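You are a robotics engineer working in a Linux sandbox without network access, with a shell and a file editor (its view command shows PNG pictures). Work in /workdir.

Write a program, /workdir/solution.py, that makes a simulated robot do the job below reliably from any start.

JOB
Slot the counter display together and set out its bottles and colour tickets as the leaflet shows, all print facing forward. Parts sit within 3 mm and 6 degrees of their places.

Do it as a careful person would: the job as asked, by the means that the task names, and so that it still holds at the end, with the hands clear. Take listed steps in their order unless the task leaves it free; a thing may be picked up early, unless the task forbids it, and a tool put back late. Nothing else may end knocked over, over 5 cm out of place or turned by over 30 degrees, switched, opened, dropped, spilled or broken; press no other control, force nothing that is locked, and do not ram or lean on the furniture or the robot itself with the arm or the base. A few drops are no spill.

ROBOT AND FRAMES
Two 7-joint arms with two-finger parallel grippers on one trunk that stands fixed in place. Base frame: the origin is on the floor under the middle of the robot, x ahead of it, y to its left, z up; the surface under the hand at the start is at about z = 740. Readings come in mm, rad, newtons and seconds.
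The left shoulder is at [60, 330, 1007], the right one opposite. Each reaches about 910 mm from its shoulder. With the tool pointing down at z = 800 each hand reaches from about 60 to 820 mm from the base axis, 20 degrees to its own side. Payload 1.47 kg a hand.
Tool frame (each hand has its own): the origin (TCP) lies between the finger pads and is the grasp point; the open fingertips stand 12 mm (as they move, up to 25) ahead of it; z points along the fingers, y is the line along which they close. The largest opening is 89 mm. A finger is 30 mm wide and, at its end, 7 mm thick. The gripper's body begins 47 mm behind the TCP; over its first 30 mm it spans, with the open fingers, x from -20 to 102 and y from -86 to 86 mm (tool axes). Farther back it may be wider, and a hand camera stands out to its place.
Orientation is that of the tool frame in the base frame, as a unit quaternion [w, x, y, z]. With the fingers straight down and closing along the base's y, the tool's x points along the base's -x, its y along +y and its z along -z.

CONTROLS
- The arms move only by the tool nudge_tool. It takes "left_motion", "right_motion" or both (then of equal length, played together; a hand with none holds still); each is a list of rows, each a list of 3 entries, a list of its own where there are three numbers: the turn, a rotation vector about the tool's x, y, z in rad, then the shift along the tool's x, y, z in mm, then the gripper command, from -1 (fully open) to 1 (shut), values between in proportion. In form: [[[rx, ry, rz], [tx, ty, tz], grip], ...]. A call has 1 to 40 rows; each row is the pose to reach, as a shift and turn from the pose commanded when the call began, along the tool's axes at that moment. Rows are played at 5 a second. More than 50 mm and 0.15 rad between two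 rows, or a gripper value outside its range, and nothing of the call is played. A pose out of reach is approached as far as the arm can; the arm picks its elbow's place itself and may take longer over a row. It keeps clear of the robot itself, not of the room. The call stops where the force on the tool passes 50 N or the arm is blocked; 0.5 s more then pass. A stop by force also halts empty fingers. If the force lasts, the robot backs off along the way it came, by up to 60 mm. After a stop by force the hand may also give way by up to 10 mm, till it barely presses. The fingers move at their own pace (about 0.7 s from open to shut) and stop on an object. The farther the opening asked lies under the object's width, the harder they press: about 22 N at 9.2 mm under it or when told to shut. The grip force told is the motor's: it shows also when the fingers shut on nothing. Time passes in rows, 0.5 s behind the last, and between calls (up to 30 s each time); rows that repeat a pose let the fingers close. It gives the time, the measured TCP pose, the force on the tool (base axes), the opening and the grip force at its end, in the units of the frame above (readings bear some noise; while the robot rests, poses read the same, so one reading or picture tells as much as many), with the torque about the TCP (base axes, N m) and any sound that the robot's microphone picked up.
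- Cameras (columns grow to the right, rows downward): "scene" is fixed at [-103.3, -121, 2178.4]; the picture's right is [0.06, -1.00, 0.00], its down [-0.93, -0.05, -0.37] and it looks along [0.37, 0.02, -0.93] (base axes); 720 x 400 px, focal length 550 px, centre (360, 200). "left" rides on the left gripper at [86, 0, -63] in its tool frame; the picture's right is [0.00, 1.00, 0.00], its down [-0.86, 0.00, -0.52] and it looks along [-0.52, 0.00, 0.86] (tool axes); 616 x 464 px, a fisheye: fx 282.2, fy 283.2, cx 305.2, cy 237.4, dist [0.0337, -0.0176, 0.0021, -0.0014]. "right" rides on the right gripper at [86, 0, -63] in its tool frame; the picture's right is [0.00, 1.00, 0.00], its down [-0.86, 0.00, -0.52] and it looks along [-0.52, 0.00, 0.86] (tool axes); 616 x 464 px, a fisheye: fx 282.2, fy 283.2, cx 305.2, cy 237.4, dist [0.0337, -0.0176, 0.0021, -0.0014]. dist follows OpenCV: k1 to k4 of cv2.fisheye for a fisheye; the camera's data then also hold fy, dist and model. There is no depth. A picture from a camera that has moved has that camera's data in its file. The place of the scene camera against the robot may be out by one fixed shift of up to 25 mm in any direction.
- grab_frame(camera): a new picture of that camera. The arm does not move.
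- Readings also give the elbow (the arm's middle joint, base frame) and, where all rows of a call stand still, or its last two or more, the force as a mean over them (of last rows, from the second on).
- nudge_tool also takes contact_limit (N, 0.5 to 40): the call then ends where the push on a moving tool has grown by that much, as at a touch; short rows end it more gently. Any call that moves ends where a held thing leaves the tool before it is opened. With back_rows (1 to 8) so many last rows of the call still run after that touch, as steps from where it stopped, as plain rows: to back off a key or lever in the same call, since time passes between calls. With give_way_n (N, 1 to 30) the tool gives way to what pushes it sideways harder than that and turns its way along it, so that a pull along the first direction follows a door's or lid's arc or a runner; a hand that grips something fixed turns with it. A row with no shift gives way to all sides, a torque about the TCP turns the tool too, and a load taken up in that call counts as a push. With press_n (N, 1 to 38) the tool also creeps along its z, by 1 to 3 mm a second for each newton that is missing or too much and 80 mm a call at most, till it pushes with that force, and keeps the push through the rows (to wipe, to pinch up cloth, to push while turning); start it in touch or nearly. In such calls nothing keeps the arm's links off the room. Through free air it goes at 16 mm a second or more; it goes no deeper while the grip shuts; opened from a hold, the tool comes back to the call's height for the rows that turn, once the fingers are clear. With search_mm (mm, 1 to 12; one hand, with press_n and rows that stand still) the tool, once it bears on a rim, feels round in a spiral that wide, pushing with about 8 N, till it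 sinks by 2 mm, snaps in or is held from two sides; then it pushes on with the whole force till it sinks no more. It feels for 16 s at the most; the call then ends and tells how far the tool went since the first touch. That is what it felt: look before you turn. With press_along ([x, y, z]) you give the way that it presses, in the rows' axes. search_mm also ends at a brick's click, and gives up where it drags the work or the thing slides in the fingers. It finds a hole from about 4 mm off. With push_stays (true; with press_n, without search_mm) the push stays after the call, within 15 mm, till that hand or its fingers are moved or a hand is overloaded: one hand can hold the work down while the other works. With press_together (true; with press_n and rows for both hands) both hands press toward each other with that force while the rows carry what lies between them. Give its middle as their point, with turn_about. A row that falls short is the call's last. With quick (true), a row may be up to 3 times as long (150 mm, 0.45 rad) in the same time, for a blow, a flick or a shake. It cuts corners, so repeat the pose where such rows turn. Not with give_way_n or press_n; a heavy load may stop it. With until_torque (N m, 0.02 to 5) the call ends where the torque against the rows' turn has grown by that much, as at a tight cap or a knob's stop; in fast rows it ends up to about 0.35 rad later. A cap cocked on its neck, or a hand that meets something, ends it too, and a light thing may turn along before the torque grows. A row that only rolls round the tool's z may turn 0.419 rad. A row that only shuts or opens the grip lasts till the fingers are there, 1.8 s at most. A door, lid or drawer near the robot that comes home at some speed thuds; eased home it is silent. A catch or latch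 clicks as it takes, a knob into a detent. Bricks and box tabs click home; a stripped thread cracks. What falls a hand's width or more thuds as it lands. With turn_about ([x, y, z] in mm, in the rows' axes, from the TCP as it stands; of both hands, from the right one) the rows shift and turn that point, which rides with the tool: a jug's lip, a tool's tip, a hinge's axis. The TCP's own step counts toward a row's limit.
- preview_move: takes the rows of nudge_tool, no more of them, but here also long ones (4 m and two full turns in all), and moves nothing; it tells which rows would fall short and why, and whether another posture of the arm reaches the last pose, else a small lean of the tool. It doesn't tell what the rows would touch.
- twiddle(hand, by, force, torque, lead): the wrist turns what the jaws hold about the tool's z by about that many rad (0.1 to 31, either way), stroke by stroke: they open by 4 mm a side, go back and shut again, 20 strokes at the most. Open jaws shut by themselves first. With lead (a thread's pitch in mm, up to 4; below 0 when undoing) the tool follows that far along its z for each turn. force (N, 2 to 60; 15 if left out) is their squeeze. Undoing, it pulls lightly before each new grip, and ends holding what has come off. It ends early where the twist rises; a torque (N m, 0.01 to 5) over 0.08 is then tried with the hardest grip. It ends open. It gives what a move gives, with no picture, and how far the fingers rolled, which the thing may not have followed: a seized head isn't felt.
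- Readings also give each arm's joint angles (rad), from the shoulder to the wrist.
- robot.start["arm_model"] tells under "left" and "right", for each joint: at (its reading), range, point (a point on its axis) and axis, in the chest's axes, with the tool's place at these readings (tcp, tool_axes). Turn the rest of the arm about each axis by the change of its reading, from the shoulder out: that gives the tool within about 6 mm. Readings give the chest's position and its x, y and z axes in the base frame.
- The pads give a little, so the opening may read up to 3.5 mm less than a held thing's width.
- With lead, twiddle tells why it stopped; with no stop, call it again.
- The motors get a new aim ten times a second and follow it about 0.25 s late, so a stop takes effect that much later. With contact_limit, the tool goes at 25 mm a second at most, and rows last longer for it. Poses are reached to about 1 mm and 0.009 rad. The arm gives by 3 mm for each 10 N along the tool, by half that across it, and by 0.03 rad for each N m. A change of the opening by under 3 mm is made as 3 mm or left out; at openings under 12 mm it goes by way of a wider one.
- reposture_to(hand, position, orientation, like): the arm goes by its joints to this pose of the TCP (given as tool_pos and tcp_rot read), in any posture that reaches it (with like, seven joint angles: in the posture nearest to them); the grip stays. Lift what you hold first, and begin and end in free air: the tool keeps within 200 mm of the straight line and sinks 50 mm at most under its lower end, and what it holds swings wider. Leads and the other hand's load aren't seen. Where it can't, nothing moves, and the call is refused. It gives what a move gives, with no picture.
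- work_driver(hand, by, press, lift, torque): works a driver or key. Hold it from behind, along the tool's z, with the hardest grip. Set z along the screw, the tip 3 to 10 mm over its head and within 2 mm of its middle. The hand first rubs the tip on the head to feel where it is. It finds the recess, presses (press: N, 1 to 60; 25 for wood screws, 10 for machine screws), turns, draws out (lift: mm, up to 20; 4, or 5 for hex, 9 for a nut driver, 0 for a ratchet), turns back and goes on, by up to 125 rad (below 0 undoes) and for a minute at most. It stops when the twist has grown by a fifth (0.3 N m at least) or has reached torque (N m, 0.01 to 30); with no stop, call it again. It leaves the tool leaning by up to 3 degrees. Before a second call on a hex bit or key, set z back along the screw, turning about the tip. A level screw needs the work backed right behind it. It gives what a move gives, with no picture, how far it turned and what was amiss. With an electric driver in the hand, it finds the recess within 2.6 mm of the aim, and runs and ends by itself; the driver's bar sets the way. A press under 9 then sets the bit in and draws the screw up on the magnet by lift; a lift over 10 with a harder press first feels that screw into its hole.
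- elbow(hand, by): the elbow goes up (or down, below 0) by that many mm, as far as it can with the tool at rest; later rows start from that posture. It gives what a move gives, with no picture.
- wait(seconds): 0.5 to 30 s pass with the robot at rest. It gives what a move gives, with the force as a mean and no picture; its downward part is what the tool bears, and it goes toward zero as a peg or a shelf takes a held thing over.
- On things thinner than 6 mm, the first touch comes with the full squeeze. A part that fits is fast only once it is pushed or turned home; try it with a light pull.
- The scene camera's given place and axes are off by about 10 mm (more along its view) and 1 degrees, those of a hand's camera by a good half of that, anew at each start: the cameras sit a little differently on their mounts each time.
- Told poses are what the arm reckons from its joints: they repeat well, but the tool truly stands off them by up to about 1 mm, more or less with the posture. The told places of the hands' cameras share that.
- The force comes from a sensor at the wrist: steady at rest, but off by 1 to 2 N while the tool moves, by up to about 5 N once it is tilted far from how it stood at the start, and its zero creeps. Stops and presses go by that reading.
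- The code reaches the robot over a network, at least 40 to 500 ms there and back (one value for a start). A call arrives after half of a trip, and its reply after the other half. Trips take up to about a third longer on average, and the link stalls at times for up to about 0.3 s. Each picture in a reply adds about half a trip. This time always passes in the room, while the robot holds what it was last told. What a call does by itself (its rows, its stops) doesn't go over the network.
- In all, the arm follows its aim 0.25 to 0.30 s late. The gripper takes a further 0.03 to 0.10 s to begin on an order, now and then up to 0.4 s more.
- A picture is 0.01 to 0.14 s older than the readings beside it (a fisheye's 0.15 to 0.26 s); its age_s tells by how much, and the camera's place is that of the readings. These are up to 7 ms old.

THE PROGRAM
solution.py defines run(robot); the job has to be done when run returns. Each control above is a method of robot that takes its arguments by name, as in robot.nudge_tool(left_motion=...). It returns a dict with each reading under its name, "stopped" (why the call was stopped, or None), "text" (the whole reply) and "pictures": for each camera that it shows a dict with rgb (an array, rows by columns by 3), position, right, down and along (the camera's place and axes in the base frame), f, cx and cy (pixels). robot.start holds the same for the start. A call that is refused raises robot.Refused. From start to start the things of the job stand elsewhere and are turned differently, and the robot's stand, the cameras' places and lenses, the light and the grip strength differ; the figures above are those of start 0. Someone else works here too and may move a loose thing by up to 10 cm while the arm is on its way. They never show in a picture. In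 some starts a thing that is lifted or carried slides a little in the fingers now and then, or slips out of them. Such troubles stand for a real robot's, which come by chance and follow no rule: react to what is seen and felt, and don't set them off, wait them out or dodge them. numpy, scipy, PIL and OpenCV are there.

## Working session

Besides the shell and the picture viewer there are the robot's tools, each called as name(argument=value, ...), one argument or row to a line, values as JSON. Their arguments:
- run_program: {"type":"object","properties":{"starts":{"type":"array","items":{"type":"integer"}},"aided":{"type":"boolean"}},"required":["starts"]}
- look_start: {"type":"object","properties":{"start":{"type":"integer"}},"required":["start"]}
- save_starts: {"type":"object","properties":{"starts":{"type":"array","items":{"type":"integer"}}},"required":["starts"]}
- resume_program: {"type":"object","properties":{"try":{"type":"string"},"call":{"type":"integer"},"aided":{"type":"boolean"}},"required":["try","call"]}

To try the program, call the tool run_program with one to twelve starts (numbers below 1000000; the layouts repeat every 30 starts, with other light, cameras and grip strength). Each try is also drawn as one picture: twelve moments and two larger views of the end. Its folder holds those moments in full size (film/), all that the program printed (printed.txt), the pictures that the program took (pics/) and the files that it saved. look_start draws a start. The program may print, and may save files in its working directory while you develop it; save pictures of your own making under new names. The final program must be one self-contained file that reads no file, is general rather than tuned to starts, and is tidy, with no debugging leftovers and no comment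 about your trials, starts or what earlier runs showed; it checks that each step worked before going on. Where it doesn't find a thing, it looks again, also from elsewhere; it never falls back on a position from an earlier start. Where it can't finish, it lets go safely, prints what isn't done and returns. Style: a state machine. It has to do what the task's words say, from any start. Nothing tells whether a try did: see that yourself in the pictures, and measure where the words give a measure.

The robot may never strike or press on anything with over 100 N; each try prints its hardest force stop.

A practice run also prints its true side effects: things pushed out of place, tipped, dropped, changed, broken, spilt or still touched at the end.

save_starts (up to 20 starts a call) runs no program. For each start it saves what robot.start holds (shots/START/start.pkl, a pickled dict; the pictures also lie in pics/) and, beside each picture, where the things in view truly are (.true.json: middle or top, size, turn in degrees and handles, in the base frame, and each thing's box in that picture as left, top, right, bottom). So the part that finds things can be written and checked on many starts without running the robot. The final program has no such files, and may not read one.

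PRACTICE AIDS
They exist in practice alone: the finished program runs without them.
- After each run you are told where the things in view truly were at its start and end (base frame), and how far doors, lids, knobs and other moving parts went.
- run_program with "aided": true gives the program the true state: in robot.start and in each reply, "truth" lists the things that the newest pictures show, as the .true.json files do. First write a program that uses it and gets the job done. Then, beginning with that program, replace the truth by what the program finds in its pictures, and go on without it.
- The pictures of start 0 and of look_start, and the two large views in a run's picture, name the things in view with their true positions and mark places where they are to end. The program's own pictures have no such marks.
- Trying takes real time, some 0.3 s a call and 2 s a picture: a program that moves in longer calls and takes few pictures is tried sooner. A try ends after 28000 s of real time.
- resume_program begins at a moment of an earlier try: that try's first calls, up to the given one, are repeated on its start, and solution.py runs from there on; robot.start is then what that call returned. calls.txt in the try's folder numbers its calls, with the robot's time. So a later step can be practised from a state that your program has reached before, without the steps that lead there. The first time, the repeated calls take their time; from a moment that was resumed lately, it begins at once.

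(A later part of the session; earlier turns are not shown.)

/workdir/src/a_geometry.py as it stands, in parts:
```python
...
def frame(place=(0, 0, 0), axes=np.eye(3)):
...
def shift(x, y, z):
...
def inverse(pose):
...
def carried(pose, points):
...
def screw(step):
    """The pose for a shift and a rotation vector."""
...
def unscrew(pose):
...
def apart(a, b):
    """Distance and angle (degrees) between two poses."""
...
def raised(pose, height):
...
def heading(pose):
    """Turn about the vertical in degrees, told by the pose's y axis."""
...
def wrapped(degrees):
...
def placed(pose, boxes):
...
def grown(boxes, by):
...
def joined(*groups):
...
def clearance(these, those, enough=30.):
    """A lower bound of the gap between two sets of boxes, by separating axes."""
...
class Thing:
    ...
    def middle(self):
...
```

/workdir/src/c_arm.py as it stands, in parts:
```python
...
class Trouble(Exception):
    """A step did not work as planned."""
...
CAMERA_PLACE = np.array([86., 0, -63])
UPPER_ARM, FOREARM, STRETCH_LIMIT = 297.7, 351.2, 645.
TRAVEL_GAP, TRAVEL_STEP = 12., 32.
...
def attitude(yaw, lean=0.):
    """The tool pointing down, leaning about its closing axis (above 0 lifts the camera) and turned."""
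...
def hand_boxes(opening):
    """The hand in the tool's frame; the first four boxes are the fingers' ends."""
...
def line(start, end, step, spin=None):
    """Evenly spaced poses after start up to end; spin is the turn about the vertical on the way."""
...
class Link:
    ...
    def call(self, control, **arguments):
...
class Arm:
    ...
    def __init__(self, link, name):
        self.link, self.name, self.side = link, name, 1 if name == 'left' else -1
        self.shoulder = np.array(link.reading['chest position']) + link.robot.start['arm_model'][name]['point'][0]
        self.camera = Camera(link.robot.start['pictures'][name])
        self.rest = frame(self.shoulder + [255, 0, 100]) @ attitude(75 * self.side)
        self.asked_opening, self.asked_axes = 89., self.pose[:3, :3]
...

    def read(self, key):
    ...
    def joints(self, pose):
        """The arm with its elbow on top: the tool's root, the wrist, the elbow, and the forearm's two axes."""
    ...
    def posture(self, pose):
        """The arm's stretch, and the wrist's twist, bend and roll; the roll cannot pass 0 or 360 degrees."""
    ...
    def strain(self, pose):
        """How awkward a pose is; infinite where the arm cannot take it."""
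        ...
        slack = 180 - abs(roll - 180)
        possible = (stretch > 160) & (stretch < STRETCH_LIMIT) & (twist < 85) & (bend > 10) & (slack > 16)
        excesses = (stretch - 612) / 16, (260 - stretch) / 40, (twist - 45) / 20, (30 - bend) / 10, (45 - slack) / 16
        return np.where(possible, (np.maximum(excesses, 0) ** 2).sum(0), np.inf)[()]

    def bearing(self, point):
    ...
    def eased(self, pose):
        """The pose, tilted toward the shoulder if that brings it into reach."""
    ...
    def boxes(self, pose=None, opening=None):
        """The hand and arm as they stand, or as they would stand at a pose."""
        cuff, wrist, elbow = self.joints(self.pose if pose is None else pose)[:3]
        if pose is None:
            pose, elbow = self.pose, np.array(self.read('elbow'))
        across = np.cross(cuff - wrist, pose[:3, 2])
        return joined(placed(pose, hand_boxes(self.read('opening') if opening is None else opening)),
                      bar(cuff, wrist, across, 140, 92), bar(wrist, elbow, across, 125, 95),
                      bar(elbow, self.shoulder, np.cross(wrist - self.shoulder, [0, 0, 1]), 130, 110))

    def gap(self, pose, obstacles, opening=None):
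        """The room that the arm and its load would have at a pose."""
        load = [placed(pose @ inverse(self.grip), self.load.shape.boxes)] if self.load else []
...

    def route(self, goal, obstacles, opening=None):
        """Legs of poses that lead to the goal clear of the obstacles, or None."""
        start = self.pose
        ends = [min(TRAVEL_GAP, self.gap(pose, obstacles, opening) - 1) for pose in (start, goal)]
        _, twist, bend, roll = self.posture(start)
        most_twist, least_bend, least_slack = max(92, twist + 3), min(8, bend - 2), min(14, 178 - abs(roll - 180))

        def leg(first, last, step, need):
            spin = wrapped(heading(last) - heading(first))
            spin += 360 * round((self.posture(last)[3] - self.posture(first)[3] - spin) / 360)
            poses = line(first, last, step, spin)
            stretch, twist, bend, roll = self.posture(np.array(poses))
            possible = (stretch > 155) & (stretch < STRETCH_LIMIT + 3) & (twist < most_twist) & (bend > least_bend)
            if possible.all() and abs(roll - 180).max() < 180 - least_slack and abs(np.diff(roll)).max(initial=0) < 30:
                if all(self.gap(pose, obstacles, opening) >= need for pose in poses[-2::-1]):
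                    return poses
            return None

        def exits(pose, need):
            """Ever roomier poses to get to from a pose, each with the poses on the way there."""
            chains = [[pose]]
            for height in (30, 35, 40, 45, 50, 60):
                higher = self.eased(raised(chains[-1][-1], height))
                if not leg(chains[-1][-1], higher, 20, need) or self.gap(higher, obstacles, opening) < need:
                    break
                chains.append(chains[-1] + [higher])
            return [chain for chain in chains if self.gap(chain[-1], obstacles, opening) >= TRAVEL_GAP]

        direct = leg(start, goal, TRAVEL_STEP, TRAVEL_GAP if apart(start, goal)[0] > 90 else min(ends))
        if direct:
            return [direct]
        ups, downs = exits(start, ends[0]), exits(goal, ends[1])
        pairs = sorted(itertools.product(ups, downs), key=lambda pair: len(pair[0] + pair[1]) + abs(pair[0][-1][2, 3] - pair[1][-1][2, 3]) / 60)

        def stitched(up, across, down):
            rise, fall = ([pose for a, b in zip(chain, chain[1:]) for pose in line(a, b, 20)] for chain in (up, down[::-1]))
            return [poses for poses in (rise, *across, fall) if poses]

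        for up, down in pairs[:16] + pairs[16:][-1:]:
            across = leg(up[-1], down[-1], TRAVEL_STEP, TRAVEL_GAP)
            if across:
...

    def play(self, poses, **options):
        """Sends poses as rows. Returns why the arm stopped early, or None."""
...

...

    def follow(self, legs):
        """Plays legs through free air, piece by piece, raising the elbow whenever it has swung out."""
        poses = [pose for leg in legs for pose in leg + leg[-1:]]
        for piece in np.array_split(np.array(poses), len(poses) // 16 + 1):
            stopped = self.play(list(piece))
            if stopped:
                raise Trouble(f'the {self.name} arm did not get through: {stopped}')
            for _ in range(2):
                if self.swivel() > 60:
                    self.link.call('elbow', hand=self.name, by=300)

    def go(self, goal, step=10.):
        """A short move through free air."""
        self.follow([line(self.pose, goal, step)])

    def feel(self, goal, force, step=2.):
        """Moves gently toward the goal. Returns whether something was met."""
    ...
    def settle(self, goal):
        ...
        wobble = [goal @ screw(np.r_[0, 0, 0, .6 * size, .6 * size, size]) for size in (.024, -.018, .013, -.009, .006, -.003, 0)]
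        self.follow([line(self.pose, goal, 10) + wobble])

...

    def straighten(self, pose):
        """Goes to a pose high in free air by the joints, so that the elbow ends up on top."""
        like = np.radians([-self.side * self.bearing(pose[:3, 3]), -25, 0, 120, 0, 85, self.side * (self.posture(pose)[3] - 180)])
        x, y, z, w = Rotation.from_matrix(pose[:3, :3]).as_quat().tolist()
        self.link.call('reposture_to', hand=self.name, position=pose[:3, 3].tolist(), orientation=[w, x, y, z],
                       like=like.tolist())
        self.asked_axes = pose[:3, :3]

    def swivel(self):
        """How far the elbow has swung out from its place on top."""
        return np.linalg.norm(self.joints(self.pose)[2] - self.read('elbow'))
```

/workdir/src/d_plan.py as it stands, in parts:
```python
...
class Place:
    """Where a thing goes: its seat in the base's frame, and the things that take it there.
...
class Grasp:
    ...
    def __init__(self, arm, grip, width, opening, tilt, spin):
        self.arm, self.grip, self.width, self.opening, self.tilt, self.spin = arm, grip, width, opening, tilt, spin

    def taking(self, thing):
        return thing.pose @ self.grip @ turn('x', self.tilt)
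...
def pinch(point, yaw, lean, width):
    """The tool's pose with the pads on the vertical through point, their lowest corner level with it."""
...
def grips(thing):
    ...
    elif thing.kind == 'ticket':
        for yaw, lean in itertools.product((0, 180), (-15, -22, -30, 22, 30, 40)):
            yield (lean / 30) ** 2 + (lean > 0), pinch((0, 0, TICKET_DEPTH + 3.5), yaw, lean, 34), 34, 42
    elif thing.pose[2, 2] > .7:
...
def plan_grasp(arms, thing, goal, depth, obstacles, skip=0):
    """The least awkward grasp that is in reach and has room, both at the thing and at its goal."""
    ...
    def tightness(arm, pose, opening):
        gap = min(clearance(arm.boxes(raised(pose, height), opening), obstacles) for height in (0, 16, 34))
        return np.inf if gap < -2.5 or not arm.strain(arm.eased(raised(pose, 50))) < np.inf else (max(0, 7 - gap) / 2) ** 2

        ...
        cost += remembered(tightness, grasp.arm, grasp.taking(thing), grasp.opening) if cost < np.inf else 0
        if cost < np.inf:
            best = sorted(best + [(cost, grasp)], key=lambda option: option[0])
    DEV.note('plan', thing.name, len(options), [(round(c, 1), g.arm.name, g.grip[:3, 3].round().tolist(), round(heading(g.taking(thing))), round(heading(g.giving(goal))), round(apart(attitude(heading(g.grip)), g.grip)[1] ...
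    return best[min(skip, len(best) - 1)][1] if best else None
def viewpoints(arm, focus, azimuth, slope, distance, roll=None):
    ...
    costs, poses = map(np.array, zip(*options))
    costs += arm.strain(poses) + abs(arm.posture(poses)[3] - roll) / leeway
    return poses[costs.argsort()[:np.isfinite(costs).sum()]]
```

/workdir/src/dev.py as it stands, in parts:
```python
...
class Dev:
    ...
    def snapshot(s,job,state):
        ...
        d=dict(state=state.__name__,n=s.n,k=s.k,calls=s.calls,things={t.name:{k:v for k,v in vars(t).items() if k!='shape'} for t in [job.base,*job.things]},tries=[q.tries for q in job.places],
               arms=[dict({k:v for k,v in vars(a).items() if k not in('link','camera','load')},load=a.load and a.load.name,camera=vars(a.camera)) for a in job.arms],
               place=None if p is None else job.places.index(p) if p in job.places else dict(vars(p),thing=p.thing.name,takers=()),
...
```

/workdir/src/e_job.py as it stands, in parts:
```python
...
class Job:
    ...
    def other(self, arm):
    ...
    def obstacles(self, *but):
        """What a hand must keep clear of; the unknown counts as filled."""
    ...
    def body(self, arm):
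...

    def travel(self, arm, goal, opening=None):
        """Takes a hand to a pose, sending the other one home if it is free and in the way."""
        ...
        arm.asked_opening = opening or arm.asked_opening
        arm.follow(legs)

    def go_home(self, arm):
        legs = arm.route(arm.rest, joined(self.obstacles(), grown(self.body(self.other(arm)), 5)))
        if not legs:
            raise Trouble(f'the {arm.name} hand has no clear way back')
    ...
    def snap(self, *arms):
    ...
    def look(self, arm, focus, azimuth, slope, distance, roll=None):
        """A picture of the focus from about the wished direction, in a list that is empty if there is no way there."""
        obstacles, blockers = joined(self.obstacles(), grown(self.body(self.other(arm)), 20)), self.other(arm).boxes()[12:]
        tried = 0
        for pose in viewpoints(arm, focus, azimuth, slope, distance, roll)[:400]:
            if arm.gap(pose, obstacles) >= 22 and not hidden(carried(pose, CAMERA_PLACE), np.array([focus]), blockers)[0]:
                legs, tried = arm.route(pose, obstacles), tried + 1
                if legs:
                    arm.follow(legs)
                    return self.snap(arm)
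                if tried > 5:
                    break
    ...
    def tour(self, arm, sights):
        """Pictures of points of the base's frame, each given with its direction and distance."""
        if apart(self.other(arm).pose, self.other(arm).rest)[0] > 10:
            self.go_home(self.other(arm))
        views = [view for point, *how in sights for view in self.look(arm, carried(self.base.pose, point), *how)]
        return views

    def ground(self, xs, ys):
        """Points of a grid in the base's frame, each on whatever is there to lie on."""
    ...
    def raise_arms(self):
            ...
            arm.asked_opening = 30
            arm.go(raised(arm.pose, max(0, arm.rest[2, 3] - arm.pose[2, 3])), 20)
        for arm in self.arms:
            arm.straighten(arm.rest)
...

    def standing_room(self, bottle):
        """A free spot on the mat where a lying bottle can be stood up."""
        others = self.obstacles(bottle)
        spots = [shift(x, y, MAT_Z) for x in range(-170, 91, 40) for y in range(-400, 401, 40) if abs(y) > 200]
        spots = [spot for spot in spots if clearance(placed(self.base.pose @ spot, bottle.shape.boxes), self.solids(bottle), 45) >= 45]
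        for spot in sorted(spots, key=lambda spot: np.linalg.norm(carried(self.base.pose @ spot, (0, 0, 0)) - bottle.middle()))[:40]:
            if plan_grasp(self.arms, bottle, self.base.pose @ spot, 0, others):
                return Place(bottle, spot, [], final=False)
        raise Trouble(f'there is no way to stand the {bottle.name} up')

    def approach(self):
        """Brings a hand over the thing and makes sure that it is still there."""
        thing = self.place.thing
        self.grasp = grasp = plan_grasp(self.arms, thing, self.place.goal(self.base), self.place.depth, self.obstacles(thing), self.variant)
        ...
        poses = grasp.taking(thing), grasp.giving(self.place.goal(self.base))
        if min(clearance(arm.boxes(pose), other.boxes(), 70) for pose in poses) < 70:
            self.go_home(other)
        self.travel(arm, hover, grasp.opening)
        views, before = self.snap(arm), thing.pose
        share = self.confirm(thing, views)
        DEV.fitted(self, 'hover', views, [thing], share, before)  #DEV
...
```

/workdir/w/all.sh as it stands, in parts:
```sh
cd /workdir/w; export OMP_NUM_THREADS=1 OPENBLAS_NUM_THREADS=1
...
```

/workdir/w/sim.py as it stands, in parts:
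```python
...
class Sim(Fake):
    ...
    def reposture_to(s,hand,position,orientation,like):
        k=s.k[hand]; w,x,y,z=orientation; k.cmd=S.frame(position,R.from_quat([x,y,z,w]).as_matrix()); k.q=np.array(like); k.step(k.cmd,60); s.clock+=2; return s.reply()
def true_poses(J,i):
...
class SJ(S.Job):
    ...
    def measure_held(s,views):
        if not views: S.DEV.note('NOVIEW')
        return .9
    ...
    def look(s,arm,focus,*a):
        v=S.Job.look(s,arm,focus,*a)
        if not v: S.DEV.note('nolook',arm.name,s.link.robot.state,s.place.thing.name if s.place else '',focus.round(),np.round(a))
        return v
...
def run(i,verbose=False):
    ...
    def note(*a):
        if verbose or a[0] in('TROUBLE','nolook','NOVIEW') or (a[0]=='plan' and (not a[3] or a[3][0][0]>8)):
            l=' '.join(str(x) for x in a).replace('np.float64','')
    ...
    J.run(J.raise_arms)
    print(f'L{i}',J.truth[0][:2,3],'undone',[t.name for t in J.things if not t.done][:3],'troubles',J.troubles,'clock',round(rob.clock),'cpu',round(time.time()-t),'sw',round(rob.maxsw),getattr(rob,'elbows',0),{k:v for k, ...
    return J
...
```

```bash
cd /workdir/w; cat > dbg.py <<'E'
from sim import *
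R0=S.Arm.route; seen=set()
def desc(a,p): return f"{p[:3,3].round()} h{S.heading(p):.0f} z{p[:3,2].round(2)} post{np.round(a.posture(p))}"
def route(s,goal,obs,opening=None):
    r=R0(s,goal,obs,opening); rob=s.link.robot
    if r is None and rob.state in('carry','approach') and (k:=(rob.state,rob.J.place.thing.name)) not in seen and S.apart(rob.J.other(s).pose,rob.J.other(s).rest)[0]<10:
        seen.add(k); print('NOROUTE',k,s.name,desc(s,s.pose),'gap',round(s.gap(s.pose,obs,opening)),'->',desc(s,goal),[round(s.gap(s.eased(S.raised(goal,h)),obs,opening)) for h in(0,30,65,105,150)],[round(s.gap(s.eased(S.raised(s.pose,h)),obs,opening)) for h in(0,30,65,105,150)])
    return r
S.Arm.route=route
C0=Sim.check
def check(s,h):
    w=dict(s.worst); C0(s,h)
    for k in('wall','limit'):
        if s.worst.get(k)!=w.get(k) and s.worst[k][0]<(5 if k=='limit' else 0):
            T,P,A=s.k[h].fk(s.k[h].q); print(k,s.worst[k],desc(getattr(s.J,h),T),s.k[h].q.round(2),P[3].round(),P[4].round())
Sim.check=check
for i in sys.argv[1:]: run(int(i))
E
export OMP_NUM_THREADS=1; (python dbg.py 6 2 > /tmp/a.txt &  python dbg.py 7 8 > /tmp/b.txt; wait); cat /tmp/a.txt /tmp/b.txt | grep -v "^   " | cut -c1-300
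```

```text
limit (4, 'right', 'left side panel', 'align') [434. 210. 823.] h165 z[ 0.84 -0.22 -0.5 ] post[559.  69.  68.  52.] [-1.8  -0.85  3.01  1.47 -1.12  1.13  2.21] [ 124.  -84. 1161.] [234. 200. 985.]
limit (3, 'right', 'right side panel', 'approach') [451. 184. 829.] h166 z[ 0.8  -0.19 -0.57] post[536.  68.  61.  54.] [-1.87 -0.74  3.02  1.6  -1.12  1.01  2.17] [ 135. -106. 1188.] [ 263.  166. 1005.]
limit (2, 'right', 'right side panel', 'approach') [485. 133. 843.] h169 z[ 0.71 -0.14 -0.69] post[500.  65.  48.  63.] [-2.03 -0.57  3.03  1.79 -1.09  0.8   2.02] [ 155. -151. 1225.] [ 320.   96. 1037.]
limit (0, 'right', 'right side panel', 'approach') [521.  81. 856.] h172 z[ 0.6  -0.09 -0.8 ] post[478.  57.  38.  79.] [-2.21 -0.46  3.05  1.89 -0.94  0.63  1.74] [ 170. -191. 1247.] [ 372.   27. 1060.]
wall (-17, 'right', 'front sign', 'approach') [ 324. -240. 1076.] h-82 z[-0.01  0.07 -1.  ] post[373.   4.  86. 263.] [-2.33  0.76  2.78  2.32 -0.17  1.52 -1.17] [ -40. -463. 1254.] [ 262. -298. 1320.]
wall (-29, 'right', 'front sign', 'approach') [ 317. -300. 1096.] h-77 z[-0.01  0.03 -1.  ] post[384.   1.  91. 277.] [-2.36  0.84  2.74  2.27 -0.27  1.65 -1.31] [ -57. -475. 1239.] [ 251. -342. 1343.]
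wall (-34, 'right', 'front sign', 'approach') [ 313. -330. 1107.] h-75 z[-0.  0. -1.] post[390.   0.  93. 285.] [-2.37  0.87  2.71  2.24 -0.32  1.71 -1.39] [ -63. -480. 1233.] [ 245. -363. 1354.]
wall (-42, 'right', 'tall blue bottle', 'approach') [ 314. -330. 1107.] h-75 z[ 0. -0. -1.] post[390.   0.  93. 285.] [-2.33  0.88  2.7   2.24 -0.34  1.72 -1.36] [ -58. -488. 1230.] [ 246. -364. 1354.]
NOROUTE ('approach', 'tall blue bottle') left [ 592.  227. 1022.] h135 z[ 0.26 -0.26 -0.93] post[455.  18.  50. 132.] gap 26 -> [ 370. -154.  935.] h165 z[ 0.2  -0.05 -0.98] post[490.  11.  51. 231.] [-10, -13, -14, -15, -12] [26, 30, 30, 30, 30]
NOROUTE ('carry', 'tall blue bottle') left [ 370. -154.  898.] h165 z[ 0.2  -0.05 -0.98] post[480.  12.  46. 232.] gap -4 -> [ 611.  172. 1012.] h165 z[ 0.2  -0.05 -0.98] post[503.   0.  57. 181.] [12, 12, 12, 18, 25] [-4, -8, -13, -14, -15]
NOROUTE ('carry', 'amber ticket') right [412.  54. 804.] h180 z[ 0.64 -0.   -0.77] post[392.  79.  32.  56.] gap 4 -> [488. 223. 836.] h180 z[ 0.64 -0.   -0.77] post[554.  55.  43.  82.] [3, 0, -16, -46, -77] [4, 25, 30, 30, 30]
NOROUTE ('approach', 'black ticket') right [495. 119. 842.] h-0 z[ 0.26 -0.   -0.97] post[513.  17.  41. 299.] gap 12 -> [412. 241. 840.] h180 z[ 0.64 -0.   -0.77] post[540.  54.  47.  76.] [-5, -9, -29, -67, -84] [12, 23, 23, 26, 30]
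L6 [582. 145.] undone ['tall blue bottle', 'amber ticket', 'black ticket'] troubles 21 clock 1375 cpu 53 sw 165 28 {'limit': (0, 'right', 'right side panel', 'approach'), 'wall': (-42, 'right', 'tall blue bottle', 'approach')}
NOROUTE ('carry', 'tall black bottle') right [ 525. -273.  898.] h-165 z[ 0.2   0.05 -0.98] post[363.   3.  35. 191.] gap 14 -> [ 711.  -84. 1012.] h-165 z[ 0.2   0.05 -0.98] post[615.   1.  70. 174.] [11, 11, 12, 10, 20] [14, 30, 30, 30, 30]
L2 [682.  -5.] undone ['tall black bottle'] troubles 7 clock 1386 cpu 40 sw 140 14 {}
NOROUTE ('approach', 'small amber bottle') left [456. 230. 938.] h105 z[ 0.18 -0.68 -0.71] post[321.  57.  56.  63.] gap 23 -> [ 356. -191.  911.] h135 z[ 0.15 -0.15 -0.98] post[493.   5.  45. 199.] [-23, -28, -31, -31, -31] [23, 29, 30, 30, 30]
NOROUTE ('approach', 'amber ticket') right [451.  17. 962.] h-180 z[ 0.21  0.   -0.98] post[451.  11.  52. 130.] gap 26 -> [312. 191. 840.] h180 z[ 0.64 -0.   -0.77] post[470.  57.  48.  64.] [-3, -4, -3, 10, -9] [26, 30, 30, 30, 30]
limit (0, 'right', 'blue ticket', 'approach') [389. 135. 850.] h-139 z[ 0.35  0.29 -0.89] post[400.  34.  12. 142.] [-2.12 -0.29  3.05  2.22 -0.48  0.2   0.69] [ 133. -218. 1273.] [ 294.   -7. 1043.]
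wall (-28, 'right', 'black ticket', 'stop') [ 360. -119.  946.] h-139 z[ 0.31  0.27 -0.91] post[238.   6.  31. 190.] [-1.67  0.91  2.28  2.74 -0.93  0.82  0.55] [  78. -543. 1214.] [ 265. -254. 1145.]
wall (-59, 'right', 'black ticket', 'stop') [ 353. -149.  969.] h-130 z[ 0.23  0.27 -0.93] post[255.  11.  44. 208.] [-1.68  1.07  2.3   2.69 -0.83  1.04  0.28] [  72. -572. 1179.] [ 270. -282. 1174.]
wall (-68, 'right', 'black ticket', 'stop') [ 350. -164.  981.] h-125 z[ 0.19  0.27 -0.94] post[267.  12.  50. 216.] [-1.68  1.12  2.31  2.66 -0.78  1.14  0.16] [  70. -581. 1167.] [ 273. -295. 1189.]
L7 [482.  95.] undone ['small amber bottle'] troubles 8 clock 1424 cpu 48 sw 325 46 {'limit': (0, 'right', 'blue ticket', 'approach'), 'wall': (-68, 'right', 'black ticket', 'stop')}
wall (-20, 'right', 'right side panel', 'approach') [ 343. -277. 1089.] h-96 z[-0.01 -0.07 -1.  ] post[395.   4.  89. 251.] [ 0.92 -0.72 -0.44  2.22 -0.34  1.63 -0.9 ] [ -18. -467. 1259.] [ 281. -300. 1338.]
wall (-46, 'right', 'right side panel', 'approach') [ 329. -304. 1098.] h-85 z[ 0.   -0.04 -1.  ] post[390.   2.  90. 267.] [ 0.93 -0.83 -0.47  2.24 -0.38  1.69 -1.09] [ -31. -493. 1239.] [ 264. -335. 1346.]
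wall (-68, 'right', 'right side panel', 'approach') [ 315. -330. 1107.] h-75 z[ 0.  0. -1.] post[390.   0.  93. 285.] [ 0.96 -0.93 -0.5   2.23 -0.41  1.76 -1.27] [ -39. -515. 1218.] [ 250. -370. 1354.]
wall (-74, 'right', 'front sign', 'approach') [ 315. -330. 1107.] h-75 z[ 0.  0. -1.] post[390.   0.  93. 285.] [ 0.99 -0.95 -0.52  2.23 -0.42  1.78 -1.25] [ -34. -521. 1215.] [ 251. -372. 1354.]
L8 [632. 145.] undone ['amber ticket'] troubles 7 clock 1404 cpu 42 sw 207 21 {'wall': (-74, 'right', 'front sign', 'approach'), 'link': (-7, 'right', 'small blue bottle', 'insert')}
```

```bash
cd /workdir; python - <<'E'
p='src/c_arm.py'; s=open(p).read()
s=s.replace("frame(self.shoulder + [255, 0, 100]) @ attitude(75 * self.side)","frame(self.shoulder + [265, 0, 110]) @ attitude(180)")
a=s.index("    def route(self"); b=s.index("    def play(self")
s=s[:a]+'''    def route(self, goal, obstacles, opening=None):
        """Legs of poses that lead to the goal clear of the obstacles, or None."""
        start = self.pose
        _, twist, bend, roll = self.posture(start)
        most_twist, least_bend, least_slack = max(92, twist + 3), min(8, bend - 2), min(12, 178 - abs(roll - 180))

        def gap(pose):
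            return self.gap(pose, obstacles, opening)

        def leg(first, last, step=TRAVEL_STEP):
            """The straight way between two poses; it may be as tight as they are only near them."""
            spin = wrapped(heading(last) - heading(first))
            spin += 360 * round((self.posture(last)[3] - self.posture(first)[3] - spin) / 360)
            poses = line(first, last, step, spin)
            stretch, twist, bend, roll = self.posture(np.array(poses))
            possible = (stretch > 155) & (stretch < STRETCH_LIMIT + 3) & (twist < most_twist) & (bend > least_bend)
            if not possible.all() or abs(roll - 180).max() > 180 - least_slack or abs(np.diff(roll)).max(initial=0) > 30:
                return None
            before, after = gap(first) - 2, gap(last) - 2
            clear = all(gap(pose) >= min(TRAVEL_GAP, before + k, after + len(poses) - k) for k, pose in enumerate(poses[:-1]))
            return poses if clear else None

        def exits(pose):
            """Chains of ever higher poses that lead away from a pose."""
            chains = [[pose]]
            for height in (30, 35, 40, 45, 50, 60):
                last = chains[-1][-1]
                higher = max((self.eased(shift(-back, 0, height) @ last) for back in (0, 12)), key=lambda pose: min(gap(pose), 16))
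                if gap(higher) < min(TRAVEL_GAP, gap(last) - 1) or not leg(last, higher):
                    break
                chains.append(chains[-1] + [higher])
            return chains

        def stitched(up, vias, down):
            stops = [up[-1], *vias, down[-1]]
            rise, fall = ([pose for a, b in zip(chain, chain[1:]) for pose in line(a, b, 20)] for chain in (up, down[::-1]))
            return [poses for poses in (rise, *map(leg, stops, stops[1:]), fall) if poses]

        ups, downs = ([chain for chain in chains if gap(chain[-1]) >= TRAVEL_GAP] or chains[-1:] for chains in map(exits, (start, goal)))
        pairs = sorted(itertools.product(ups, downs), key=lambda pair: len(pair[0] + pair[1]) + abs(pair[0][-1][2, 3] - pair[1][-1][2, 3]) / 60)
        for up, down in pairs[:16] + pairs[16:][-1:]:
            if leg(up[-1], down[-1]):
                return stitched(up, [], down)
        chance, outward, inward = np.random.default_rng(0), *([(chain, []) for chain in chains[::-2]] for chains in (ups, downs))
        for count in range(120):
            place = chance.dirichlet((1, 1, 1)) @ np.array([start, goal, self.rest])[:, :3, 3] + chance.normal(0, 30 + count, 3)
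            via = frame((*place[:2], chance.uniform(930, 1200))) @ attitude(self.bearing(place) + chance.uniform(40, 320))
            if self.strain(via) < 3 and gap(via) >= TRAVEL_GAP:
                out = next(((up, vias + [via]) for up, vias in outward[:7] if leg((up + vias)[-1], via)), None)
                back = next(((down, [via] + vias) for down, vias in inward[:7] if leg(via, (vias + down[-1:])[0])), None)
                if out and back:
                    return stitched(out[0], out[1] + back[1][1:], back[0])
                outward, inward = outward + [out] * bool(out), inward + [back] * bool(back)
        return None

'''+s[b:]
a=s.index("    def follow(self"); b=s.index("    def go(self")
s=s[:a]+'''    def follow(self, legs):
        """Plays legs through free air, piece by piece, raising the elbow whenever it has swung out."""
        for piece in (piece for leg in legs for piece in np.array_split(np.array(leg), len(leg) // 11 + 1)):
            stopped = self.play(list(piece))
            if stopped:
                raise Trouble(f'the {self.name} arm did not get through: {stopped}')
            for _ in range(2):
                if np.linalg.norm(self.joints(self.pose)[2] - self.read('elbow')) > 60 or .6 < self.wound() < 1.5:
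                    self.link.call('elbow', hand=self.name, by=300)

    def wound(self):
        """How far the upper arm has turned about its own length."""
        return abs(self.read('joint angles')[2])

'''+s[b:]
a=s.index("\n    def swivel(self)"); s=s[:a]
s=s.replace("        self.follow([line(self.pose, goal, 10) + wobble])","        if self.play(line(self.pose, goal, 10) + wobble):\n            raise Trouble(f'the {self.name} hand met something')")
s=s.replace("bend > 10) & (slack > 16)","bend > 10) & (slack > 14)").replace("(45 - slack) / 16","(40 - slack) / 14")
open(p,'w').write(s)
p='src/e_job.py'; s=open(p).read()
s=s.replace("""        arm.follow(legs)

    # ---- looking""","""        arm.follow(legs)
        if arm.wound() > .6 and not arm.load:
            arm.straighten(arm.rest)

    # ---- looking""")
s=s.replace("""for pose in poses) < 70:
            self.go_home(other)
""","""for pose in poses) < 70:
            self.go_home(other)
        if arm.wound() > 1:
            self.go_home(arm)
""")
s=s.replace("""        tried = 0
        for pose in viewpoints""","""        tried = 0
        if arm.wound() > 1:
            self.go_home(arm)
        for pose in viewpoints""")
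a=s.index("    def standing_room"); b=s.index("    def approach")
s=s[:a]+'''    def standing_room(self, bottle):
        """The free spot where a lying bottle is easiest to stand up."""
        others, solids = self.obstacles(bottle), self.solids(bottle)
        spots = [shift(*point) for point in self.ground(np.arange(-190, 150, 45), np.arange(-400, 401, 45)) if point[2] == MAT_Z]
        spots = [spot for spot in spots if clearance(placed(self.base.pose @ spot, bottle.shape.boxes), solids, 45) >= 45]
        spots.sort(key=lambda spot: np.linalg.norm((self.base.pose @ spot)[:3, 3] - bottle.middle()))
        plans = [(plan_grasp(self.arms, bottle, self.base.pose @ spot, 0, others), spot) for spot in spots[:25]]
        grasp, spot = min(plans, key=lambda plan: plan[0].cost if plan[0] else np.inf, default=(None, None))
        if not grasp:
            raise Trouble(f'there is no way to stand the {bottle.name} up')
        return Place(bottle, spot, [], final=False)

'''+s[b:]
open(p,'w').write(s)
p='src/d_plan.py'; s=open(p).read()
s=s.replace("self.tilt, self.spin = arm, grip, width, opening, tilt, spin\n","self.tilt, self.spin = arm, grip, width, opening, tilt, spin\n        self.cost = np.inf\n")
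s=s.replace("""        for yaw, lean in itertools.product((0, 180), (-15, -22, -30, 22, 30, 40)):
            yield (lean / 30) ** 2 + (lean > 0), pinch((0, 0, TICKET_DEPTH + 3.5), yaw, lean, 34), 34, 42""",
"""        for x, (yaw, lean) in itertools.product((-3, -8), ((0, -8), (0, -14), (0, -22), (180, 30), (180, 40))):
            yield (lean / 25) ** 2 + (x / 8) ** 2, pinch((x, 0, TICKET_DEPTH + 3.5), yaw, lean, 34), 34, 42""")
s=s.replace("""        gap = min(clearance(arm.boxes(raised(pose, height), opening), obstacles) for height in (0, 16, 34))
""","""        around_it = joined(obstacles, *[grown(other.boxes(other.rest), 30) for other in arms if other is not arm])
        gap = min(clearance(arm.boxes(raised(pose, height), opening), around_it) for height in (0, 16, 34))
""")
s=s.replace("""        if cost < np.inf:
            best = sorted(""","""        if cost < np.inf:
            grasp.cost = cost
            best = sorted(""")
open(p,'w').write(s)
p='w/sim.py'; s=open(p).read()
s=s.replace("if verbose or a[0] in","if a[0]=='plan' and rob.state=='choose': return\n        if verbose or a[0] in").replace("if not v: S.DEV.note(","if not v and s.link.robot.state!='align': S.DEV.note(").replace("if not views: S.DEV.note('NOVIEW')","if len(views)<2 and s.link.robot.state=='align': S.DEV.note('NOVIEW',s.place.thing.name,len(views))")
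open(p,'w').write(s)
E
bash w/all.sh 1 2 3 5 6 7 8 9 19 21 25 26
```

```text
   plan header sign 463 [((19.8), 'left', [0.0, 96.0, 127.0], 94, 90, 72, 4)]
L1 [682.  95.] undone [] troubles 0 clock 1636 cpu 77 sw 198 36 {}
   plan header sign 477 [((15.0), 'left', [0.0, 96.0, 127.0], 90, 90, 72, 0)]
L2 [682.  -5.] undone [] troubles 0 clock 1595 cpu 60 sw 216 46 {'limit': (0, 'right', 'white ticket', 'approach')}
   plan cream tier 16 [((9.4), 'left', [-16.0, 26.0, 30.0], 89, -90, 0, 6)]
L3 [632. 145.] undone [] troubles 0 clock 1735 cpu 62 sw 170 63 {'wall': (7, 'right', 'blue ticket', 'approach')}
   plan header sign 463 [((19.8), 'left', [0.0, 96.0, 127.0], 94, 90, 72, 4)]
L5 [682.  95.] undone [] troubles 0 clock 1564 cpu 63 sw 172 24 {'wall': (9, 'right', 'front sign', 'approach')}
L6 [582. 145.] undone [] troubles 0 clock 1613 cpu 60 sw 207 52 {'limit': (2, 'right', 'right side panel', 'approach'), 'wall': (-73, 'right', 'right side panel', 'approach')}
L7 [482.  95.] undone [] troubles 0 clock 1721 cpu 61 sw 429 116 {'wall': (-27, 'right', 'small white bottle', 'align')}
   plan right side panel 90 [((10.5), 'left', [-12.0, 0.0, 87.0], 180, 180, 40, 0)]
L8 [632. 145.] undone [] troubles 0 clock 1704 cpu 64 sw 189 54 {'wall': (-62, 'right', 'small blue bottle', 'approach'), 'limit': (5, 'left', 'amber ticket', 'release')}
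L9 [482. -55.] undone [] troubles 0 clock 1759 cpu 57 sw 407 100 {}
L19 [532.  45.] undone [] troubles 0 clock 1870 cpu 70 sw 363 89 {'limit': (8, 'left', 'blue ticket', 'align')}
L21 [632.  95.] undone [] troubles 0 clock 1644 cpu 68 sw 184 57 {'limit': (3, 'right', 'black ticket', 'stop'), 'wall': (-39, 'right', 'black ticket', 'align')}
L25 [582.  45.] undone [] troubles 0 clock 1776 cpu 74 sw 314 80 {'wall': (-11, 'right', 'black ticket', 'align')}
L26 [582. 145.] undone [] troubles 0 clock 1601 cpu 84 sw 210 58 {'arms': (6, 'left', 'tall blue bottle', 'approach'), 'limit': (3, 'right', 'right side panel', 'approach'), 'wall': (-75, 'right', 'right side panel', 'approach')}
```

```bash
cd /workdir/w; cat > dbg2.py <<'E'
from sim import *
def desc(a,p): return f"{p[:3,3].round()} h{S.heading(p):.0f} z{p[:3,2].round(1)} post{np.round(a.posture(p))}"
H=[]; done=[0]
for name in('nudge_tool','elbow','reposture_to'):
    def wrap(f,name):
        def g(s,**k):
            w=s.worst.get('wall',(30,))[0]; r=f(s,**k); h=k.get('hand') or('left' if 'left_motion' in k else 'right')
            if h=='right':
                T,P,A=s.k[h].fk(s.k[h].q); H.append(f"{name[:5]} {s.state} {desc(s.J.right,T)} {s.k[h].q.round(1)} {P[3].round()}")
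                if s.worst.get('wall',(30,))[0]<min(w,-10) and done[0]<1: done[0]+=1; print('\n'.join(H[-6:])); print(s.worst['wall']); sys.exit()
            return r
        return g
    setattr(Sim,name,wrap(getattr(Sim,name),name))
run(int(sys.argv[1]))
E
export OMP_NUM_THREADS=1; (for i in 6 7; do python dbg2.py $i; done > /tmp/a.txt &  for i in 8 21; do python dbg2.py $i; done > /tmp/b.txt; wait); cat /tmp/a.txt /tmp/b.txt | grep -v "^   " | cut -c1-300
```

```text
elbow align [402.  92. 903.] h-164 z[ 0.6  0.2 -0.8] post[386.  70.  26.  82.] [-1.2 -0.2  2.2  2.3 -1.   0.3  1.6] [  74. -238. 1290.]
nudge align [434. 210. 853.] h165 z[ 0.8 -0.2 -0.5] post[557.  68.  69.  55.] [-1.4 -1.   2.4  1.5 -0.6  0.9  1.9] [  39.  -68. 1146.]
elbow align [434. 210. 853.] h165 z[ 0.8 -0.2 -0.5] post[557.  68.  69.  55.] [-1.8 -0.8  3.   1.5 -1.1  1.2  2.2] [ 122.  -92. 1175.]
nudge align [434. 210. 823.] h165 z[ 0.8 -0.2 -0.5] post[559.  69.  68.  52.] [-1.8 -0.9  3.   1.5 -1.1  1.1  2.2] [ 124.  -83. 1161.]
nudge approach [380. -60. 970.] h172 z[ 0.5 -0.1 -0.9] post[325.  36.  46.  99.] [-2.   0.4  2.9  2.5 -0.7  0.8  1.5] [  46. -384. 1299.]
nudge approach [ 325. -330. 1117.] h180 z[ 0.  0. -1.] post[404.   0.  94. 180.] [-2.1  0.9  2.6  2.2 -0.4  1.8  0.6] [ -22. -521. 1220.]
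(-73, 'right', 'right side panel', 'approach')
nudge align [ 248.   70. 1149.] h-180 z[ 0.7  0.  -0.7] post[456.  46.  82.  86.] [ 0.6 -0.4  0.7  2.  -0.5  1.3  1.5] [ -18. -345. 1294.]
elbow align [ 248.   70. 1149.] h-180 z[ 0.7  0.  -0.7] post[456.  46.  82.  86.] [ 1.  -0.3  0.4  2.  -0.7  1.3  1.6] [  22. -353. 1301.]
nudge align [ 248.   70. 1009.] h-180 z[ 0.7  0.  -0.7] post[382.  50.  66.  71.] [ 1.  -0.2  0.4  2.3 -0.8  1.1  1.8] [  32. -334. 1303.]
nudge align [248.  70. 889.] h-180 z[ 0.7  0.  -0.7] post[352.  60.  54.  55.] [ 1.   0.   0.5  2.4 -1.1  0.9  2.2] [  69. -275. 1300.]
nudge approach [ 289. -143. 1011.] h-180 z[ 0.4  0.  -0.9] post[271.  18.  63. 124.] [ 1.  -0.9 -0.1  2.7 -0.4  1.1  1.1] [ -36. -497. 1234.]
nudge approach [ 325. -330. 1117.] h-180 z[-0.  0. -1.] post[404.   0.  94. 180.] [ 1.  -0.9 -0.5  2.2 -0.4  1.8  0.5] [ -34. -506. 1228.]
(-18, 'right', 'small blue bottle', 'approach')
nudge align [ 399.  -43. 1040.] h-150 z[-0.2 -0.1 -1. ] post[512.   2.  90. 171.] [ 1.   0.1 -0.3  1.7  0.1  1.6  0.1] [ 112. -282. 1296.]
nudge align [ 472.   49. 1069.] h155 z[-0.4  0.2 -0.9] post[612.  21. 102. 120.] [ 0.8  0.5 -0.4  1.1  0.5  1.8  1. ] [ 206. -206. 1235.]
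nudge align [ 539.  132. 1095.] h105 z[-0.2  0.6 -0.8] post[602.  35.  75.  78.] [ 0.8  0.5 -0.4  1.1  0.8  1.4  1.7] [ 202. -202. 1236.]
nudge align [563. 132. 945.] h105 z[-0.2  0.6 -0.8] post[574.  40.  60.  91.] [ 0.8  0.7 -0.4  1.4  0.9  1.2  1.5] [ 220. -182. 1210.]
nudge approach [ 444.  -99. 1031.] h143 z[-0.2  0.2 -1. ] post[489.  16.  83. 123.] [ 0.9  0.  -0.5  1.8  0.3  1.5  1. ] [ 111. -307. 1299.]
nudge approach [ 325. -330. 1117.] h-180 z[-0.  0. -1.] post[404.   0.  94. 180.] [ 0.8 -0.8 -0.5  2.2 -0.3  1.7  0.5] [ -49. -482. 1238.]
(-36, 'right', 'right side panel', 'approach')
elbow align [320. -30. 846.] h165 z[ 0.7 -0.2 -0.7] post[309.  65.  51.  46.] [ 0.3 -0.   0.9  2.6 -1.1  0.9  2.3] [  77. -282. 1300.]
elbow align [320. -30. 846.] h165 z[ 0.7 -0.2 -0.7] post[309.  65.  51.  46.] [ 0.3 -0.   0.9  2.6 -1.1  0.9  2.3] [  77. -282. 1300.]
nudge align [312. -30. 981.] h165 z[ 0.7 -0.2 -0.7] post[332.  51.  65.  66.] [ 0.4 -0.5  0.7  2.5 -0.6  0.9  1.8] [ -40. -339. 1287.]
elbow align [312. -30. 981.] h165 z[ 0.7 -0.2 -0.7] post[332.  51.  65.  66.] [ 0.9 -0.3  0.3  2.5 -0.8  1.1  1.9] [  17. -361. 1300.]
nudge align [ 284.  -30. 1106.] h165 z[ 0.7 -0.2 -0.7] post[396.  45.  84.  77.] [ 1.  -0.5  0.3  2.3 -0.7  1.4  1.7] [  -3. -395. 1291.]
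nudge align [ 397. -100. 1089.] h-135 z[ 0.5  0.5 -0.7] post[276.  23.  29. 201.] [ 1.3 -1.  -0.7  2.6 -0.8  0.6  0.3] [  32. -547. 1208.]
(-39, 'right', 'black ticket', 'align')
```

```bash
cd /workdir; python - <<'E'
p='src/c_arm.py'; s=open(p).read()
s=s.replace("""        self.shoulder = np.array(link.reading['chest position']) + link.robot.start['arm_model'][name]['point'][0]
""","""        self.model = {key: np.array(value) for key, value in link.robot.start['arm_model'][name].items()}
        self.chest = frame(link.reading['chest position'])
        self.shoulder = carried(self.chest, self.model['point'][0])
""")
a=s.index("    def follow(self"); b=s.index("    def go(self")
s=s[:a]+'''    def chain(self, angles):
        """The tool's pose, and a point and the axis of each joint, at some joint angles."""
        pose, points, axes = self.chest, [], []
        for point, axis, angle in zip(self.model['point'], self.model['axis'], angles - self.model['at']):
            points.append(carried(pose, point))
            axes.append(pose[:3, :3] @ axis)
            pose = pose @ frame(point) @ screw(np.r_[0, 0, 0, axis * angle]) @ frame(-point)
        return pose @ frame(self.model['tcp'], self.model['tool_axes'].T), np.array(points), np.array(axes)

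    def swing(self, angles):
        """How far the elbow has left its place on top; above 1 it is time to raise it."""
        pose, points, _ = self.chain(angles)
        return max(np.linalg.norm(self.joints(pose)[2] - points[3]) / ELBOW_PLAY, abs(angles[2]))

    def swings(self, poses):
        """The swing to expect at each of the poses, if the joints move as little as they can."""
        angles = np.array(self.read('joint angles'))
        for goal in poses:
            for _ in range(2):
                pose, points, axes = self.chain(angles)
                miss = np.r_[(goal - pose)[:3, 3] / 300, unscrew(goal @ inverse(pose))[3:]]
                angles = angles + np.linalg.pinv(np.hstack([np.cross(axes, pose[:3, 3] - points) / 300, axes]), .003).T @ miss
            yield self.swing(angles)

    def follow(self, legs):
        """Plays legs through free air, stopping to raise the elbow before it swings out."""
        for poses in legs:
            while poses:
                most = max(1, self.swing(self.read('joint angles')) + .25)
                count = max(2, len(list(itertools.takewhile(lambda swing: swing < most, self.swings(poses)))))
                stopped, poses = self.play(poses[:count]), poses[count:]
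                if stopped:
                    raise Trouble(f'the {self.name} arm did not get through: {stopped}')
                if (poses or self.swing(self.read('joint angles')) > .7) and not self.wound():
                    self.link.call('elbow', hand=self.name, by=300)

    def wound(self):
        """Whether the upper arm has turned so far about its length that raising the elbow would not undo it."""
        return abs(self.read('joint angles')[2]) > 1.5

'''+s[b:]
s=s.replace("UPPER_ARM, FOREARM, STRETCH_LIMIT = 297.7, 351.2, 645.","UPPER_ARM, FOREARM, STRETCH_LIMIT, ELBOW_PLAY = 297.7, 351.2, 645., 55.")
s=s.replace('''        cuff, wrist, elbow = self.joints(self.pose if pose is None else pose)[:3]
        if pose is None:
            pose, elbow = self.pose, np.array(self.read('elbow'))
        across = np.cross(cuff - wrist, pose[:3, 2])
        return joined(placed(pose, hand_boxes(self.read('opening') if opening is None else opening)),
                      bar(cuff, wrist, across, 140, 92), bar(wrist, elbow, across, 125, 95),
                      bar(elbow, self.shoulder, np.cross(wrist - self.shoulder, [0, 0, 1]), 130, 110))
''','''        if pose is None:
            pose, play, (elbow, wrist) = self.pose, 0, self.chain(self.read('joint angles'))[1][3:5]
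        else:
            play, (wrist, elbow) = ELBOW_PLAY, self.joints(pose)[1:3]
        cuff, square = pose[:3, 3] - 247 * pose[:3, 2], np.cross(wrist - self.shoulder, elbow - self.shoulder)
        return joined(placed(pose, hand_boxes(self.read('opening') if opening is None else opening)),
                      bar(cuff, wrist, np.cross(cuff - wrist, pose[:3, 2]), 140, 92), bar(wrist, elbow, square, 125, 95),
                      bar(elbow, self.shoulder, square, 130 + 2 * play, 110))
''')
open(p,'w').write(s)
p='src/e_job.py'; s=open(p).read()
s=s.replace("arm.wound() > .6","arm.wound()").replace("arm.wound() > 1","arm.wound()")
open(p,'w').write(s)
E
sed -i "s/if k not in('link','camera','load')/if k not in('link','camera','load','model','chest','shoulder')/" src/dev.py
bash w/all.sh 3 6 7 8 9 21 25 26
```

```text
   plan cream tier 16 [((9.4), 'left', [-16.0, 26.0, 30.0], 89, -90, 0, 6)]
L3 [632. 145.] undone [] troubles 0 clock 1741 cpu 67 sw 87 107 {}
L6 [582. 145.] undone [] troubles 0 clock 1725 cpu 64 sw 272 94 {'wall': (-106, 'right', 'right side panel', 'approach')}
L7 [482.  95.] undone [] troubles 0 clock 1837 cpu 69 sw 120 176 {}
   plan right side panel 90 [((10.5), 'left', [-12.0, 0.0, 87.0], 180, 180, 40, 0)]
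   TROUBLE the right hand has no clear way back [approach: small blue bottle]
L8 [632. 145.] undone [] troubles 1 clock 1661 cpu 79 sw 82 78 {'limit': (9, 'left', 'amber ticket', 'approach')}
L9 [482. -55.] undone [] troubles 0 clock 1936 cpu 70 sw 295 212 {}
L21 [632.  95.] undone [] troubles 0 clock 1676 cpu 76 sw 74 96 {}
L25 [582.  45.] undone [] troubles 0 clock 1697 cpu 72 sw 102 80 {}
L26 [582. 145.] undone [] troubles 0 clock 1742 cpu 64 sw 272 104 {'wall': (-106, 'right', 'right side panel', 'approach')}
```

```bash
cd /workdir; python - <<'E'
p='src/c_arm.py'; s=open(p).read()
a=s.index("    def swing(self"); b=s.index("    def go(self")
s=s[:a]+'''    def nearer(self, angles, goal, free=np.ones(7)):
        """The least change of the free joints that brings the tool to the goal, to first order."""
        pose, points, axes = self.chain(angles)
        miss = np.r_[(goal - pose)[:3, 3] / 300, unscrew(goal @ inverse(pose))[3:]]
        change = np.linalg.pinv(np.hstack([np.cross(axes, pose[:3, 3] - points) / 300, axes]) * free[:, None], .003).T @ miss
        return angles + change / max(1, abs(change).max() / .4)

    def swing(self, angles):
        """How far the elbow has left its place on top; at 1 it has used up its play."""
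        pose, points, _ = self.chain(angles)
        return max(np.linalg.norm(self.joints(pose)[2] - points[3]) / ELBOW_PLAY, abs(angles[2]))

    def follow(self, legs):
        """Plays legs through free air, stopping to set the elbow upright before it swings out."""
        for poses in legs:
            while poses:
                angles, count = np.array(self.read('joint angles')), 0
                if self.swing(angles) > .6 and len(poses) > 2 and self.roomy():
                    self.straighten(frame(self.pose[:3, 3], self.asked_axes))
                    angles = np.array(self.read('joint angles'))
                most = max(1, self.swing(angles) + .25)
                while count < len(poses) and (count < 2 or self.swing(angles) < most):
                    angles, count = self.nearer(self.nearer(angles, poses[count]), poses[count]), count + 1
                stopped, poses = self.play(poses[:count]), poses[count:]
                if stopped:
                    raise Trouble(f'the {self.name} arm did not get through: {stopped}')

'''+s[b:]
a=s.index("    def straighten(self")
s=s[:a]+'''    def straighten(self, pose):
        """Goes to a pose in free air by the joints, so that the elbow ends up on top."""
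        _, _, bend, roll = self.posture(pose)
        like = np.radians([-self.side * self.bearing(self.joints(pose)[1]), -15, 0, 115, 0, bend, self.side * (roll - 180)])
        for _ in range(14):
            like = self.nearer(like, pose, np.arange(7) != 2)
        x, y, z, w = Rotation.from_matrix(pose[:3, :3]).as_quat().tolist()
        try:
            self.link.call('reposture_to', hand=self.name, position=pose[:3, 3].tolist(), orientation=[w, x, y, z], like=like.tolist())
        except Trouble:
            self.link.call('elbow', hand=self.name, by=300)
        self.asked_axes = self.pose[:3, :3]
'''
s=s.replace("def follow(self, legs):","def follow(self, legs, obstacles):").replace("and len(poses) > 2 and self.roomy():","and len(poses) > 2 and self.gap(self.pose, obstacles) > 22:")
s=s.replace('''    def go(self, goal, step=10.):
        """A short move through free air."""
        self.follow([line(self.pose, goal, step)])

''','')
s=s.replace("""    def route(self, goal, obstacles, opening=None):
""","""    def go(self, goal, obstacles, opening=None):
        \"\"\"Goes to the goal if there is a clear way, and tells whether there was.\"\"\"
        legs = self.route(goal, obstacles, max(self.read('opening'), opening or 0))
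        if legs:
            self.asked_opening = opening or self.asked_opening
            self.follow(legs, obstacles)
        return bool(legs)

    def route(self, goal, obstacles, opening):
""")
open(p,'w').write(s)
p='src/e_job.py'; s=open(p).read()
a=s.index("    def travel(self"); b=s.index("    # ---- looking")
s=s[:a]+'''    def surroundings(self, arm, margin=20):
        return joined(self.obstacles(), grown(self.body(self.other(arm)), margin))

    def travel(self, arm, goal, opening=None):
        """Takes a hand to a pose, sending the other one home if it is free and in the way."""
        if not arm.go(goal, self.surroundings(arm), opening):
            if not self.other(arm).load:
                self.go_home(self.other(arm))
            if not arm.go(goal, self.surroundings(arm, 10), opening):
                raise Trouble(f'the {arm.name} hand has no clear way')

    def go_home(self, arm):
        if apart(arm.pose, arm.rest)[0] > 10 and not arm.go(arm.rest, self.surroundings(arm, 5)):
            raise Trouble(f'the {arm.name} hand has no clear way back')

'''+s[b:]
s=s.replace("""        if arm.wound():
            self.go_home(arm)
""","")
s=s.replace("obstacles, blockers = joined(self.obstacles(), grown(self.body(self.other(arm)), 20)), self.other(arm).boxes()[12:]\n        tried = 0","obstacles, blockers, tried = self.surroundings(arm), self.other(arm).boxes()[12:], 0")
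s=s.replace("""                legs, tried = arm.route(pose, obstacles), tried + 1
                if legs:
                    arm.follow(legs)
                    return self.snap(arm)
                if tried > 5:""","""                if arm.go(pose, obstacles):
                    return self.snap(arm)
                tried += 1
                if tried > 5:""")
s=s.replace("""        if apart(self.other(arm).pose, self.other(arm).rest)[0] > 10:
            self.go_home(self.other(arm))
        views = [view for point, *how in sights for view in self.look(arm, carried(self.base.pose, point), *how)]
        return views
""","""        self.go_home(self.other(arm))
        return [view for point, *how in sights for view in self.look(arm, carried(self.base.pose, point), *how)]
""")
s=s.replace("            arm.go(raised(arm.pose, max(0, arm.rest[2, 3] - arm.pose[2, 3])), 20)\n","            arm.play(line(arm.pose, raised(arm.pose, max(0, arm.rest[2, 3] - arm.pose[2, 3])), 20))\n")
open(p,'w').write(s)
p='src/d_plan.py'; s=open(p).read()
s=s.replace("costs += arm.strain(poses) +","costs += 2.5 * arm.strain(poses) +")
open(p,'w').write(s)
p='w/sim.py'; s=open(p).read()
s=s.replace("k.q=np.array(like); k.step(k.cmd,60); s.clock+=2; return s.reply()","""q0=k.q; k.q=np.array(like); k.step(k.cmd,60); q1=k.q; s.clock+=2
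        if abs(q1-like).max()>.05: print('   like off',np.round(like,2),q1.round(2))
        if s.J.base.pose is not None:
            s.elbows=getattr(s,'elbows',0)+1; k.q=(q0+q1)/2; d=S.apart(k.fk(k.q)[0],k.cmd); s.wander=max(getattr(s,'wander',(0,0)),(round(d[0]),round(d[1]))); s.check(hand); k.q=q1
        return s.reply()""").replace("getattr(rob,'elbows',0)","getattr(rob,'elbows',0),getattr(rob,'wander',0)")
open(p,'w').write(s)
E
bash w/all.sh 3 6 7 8 9 21
```

```text
   plan cream tier 16 [((9.4), 'left', [-16.0, 26.0, 30.0], 89, -90, 0, 6)]
L3 [632. 145.] undone [] troubles 0 clock 1547 cpu 59 sw 110 30 (19, 2) {'wall': (-10, 'right', 'front sign', 'approach')}
L6 [582. 145.] undone [] troubles 0 clock 1588 cpu 61 sw 137 49 (20, 3) {'wall': (-18, 'right', 'front sign', 'approach')}
L7 [482.  95.] undone [] troubles 0 clock 1778 cpu 66 sw 130 103 (10, 1) {'wall': (-8, 'right', 'small white bottle', 'align')}
   plan right side panel 90 [((10.5), 'left', [-12.0, 0.0, 87.0], 180, 180, 40, 0)]
   TROUBLE the right hand has no clear way back [approach: small blue bottle]
L8 [632. 145.] undone [] troubles 1 clock 1543 cpu 72 sw 92 32 (15, 2) {'limit': (8, 'left', 'amber ticket', 'approach')}
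L9 [482. -55.] undone [] troubles 0 clock 1909 cpu 70 sw 259 136 (22, 2) {}
L21 [632.  95.] undone [] troubles 0 clock 1557 cpu 72 sw 115 34 (14, 2) {}
```

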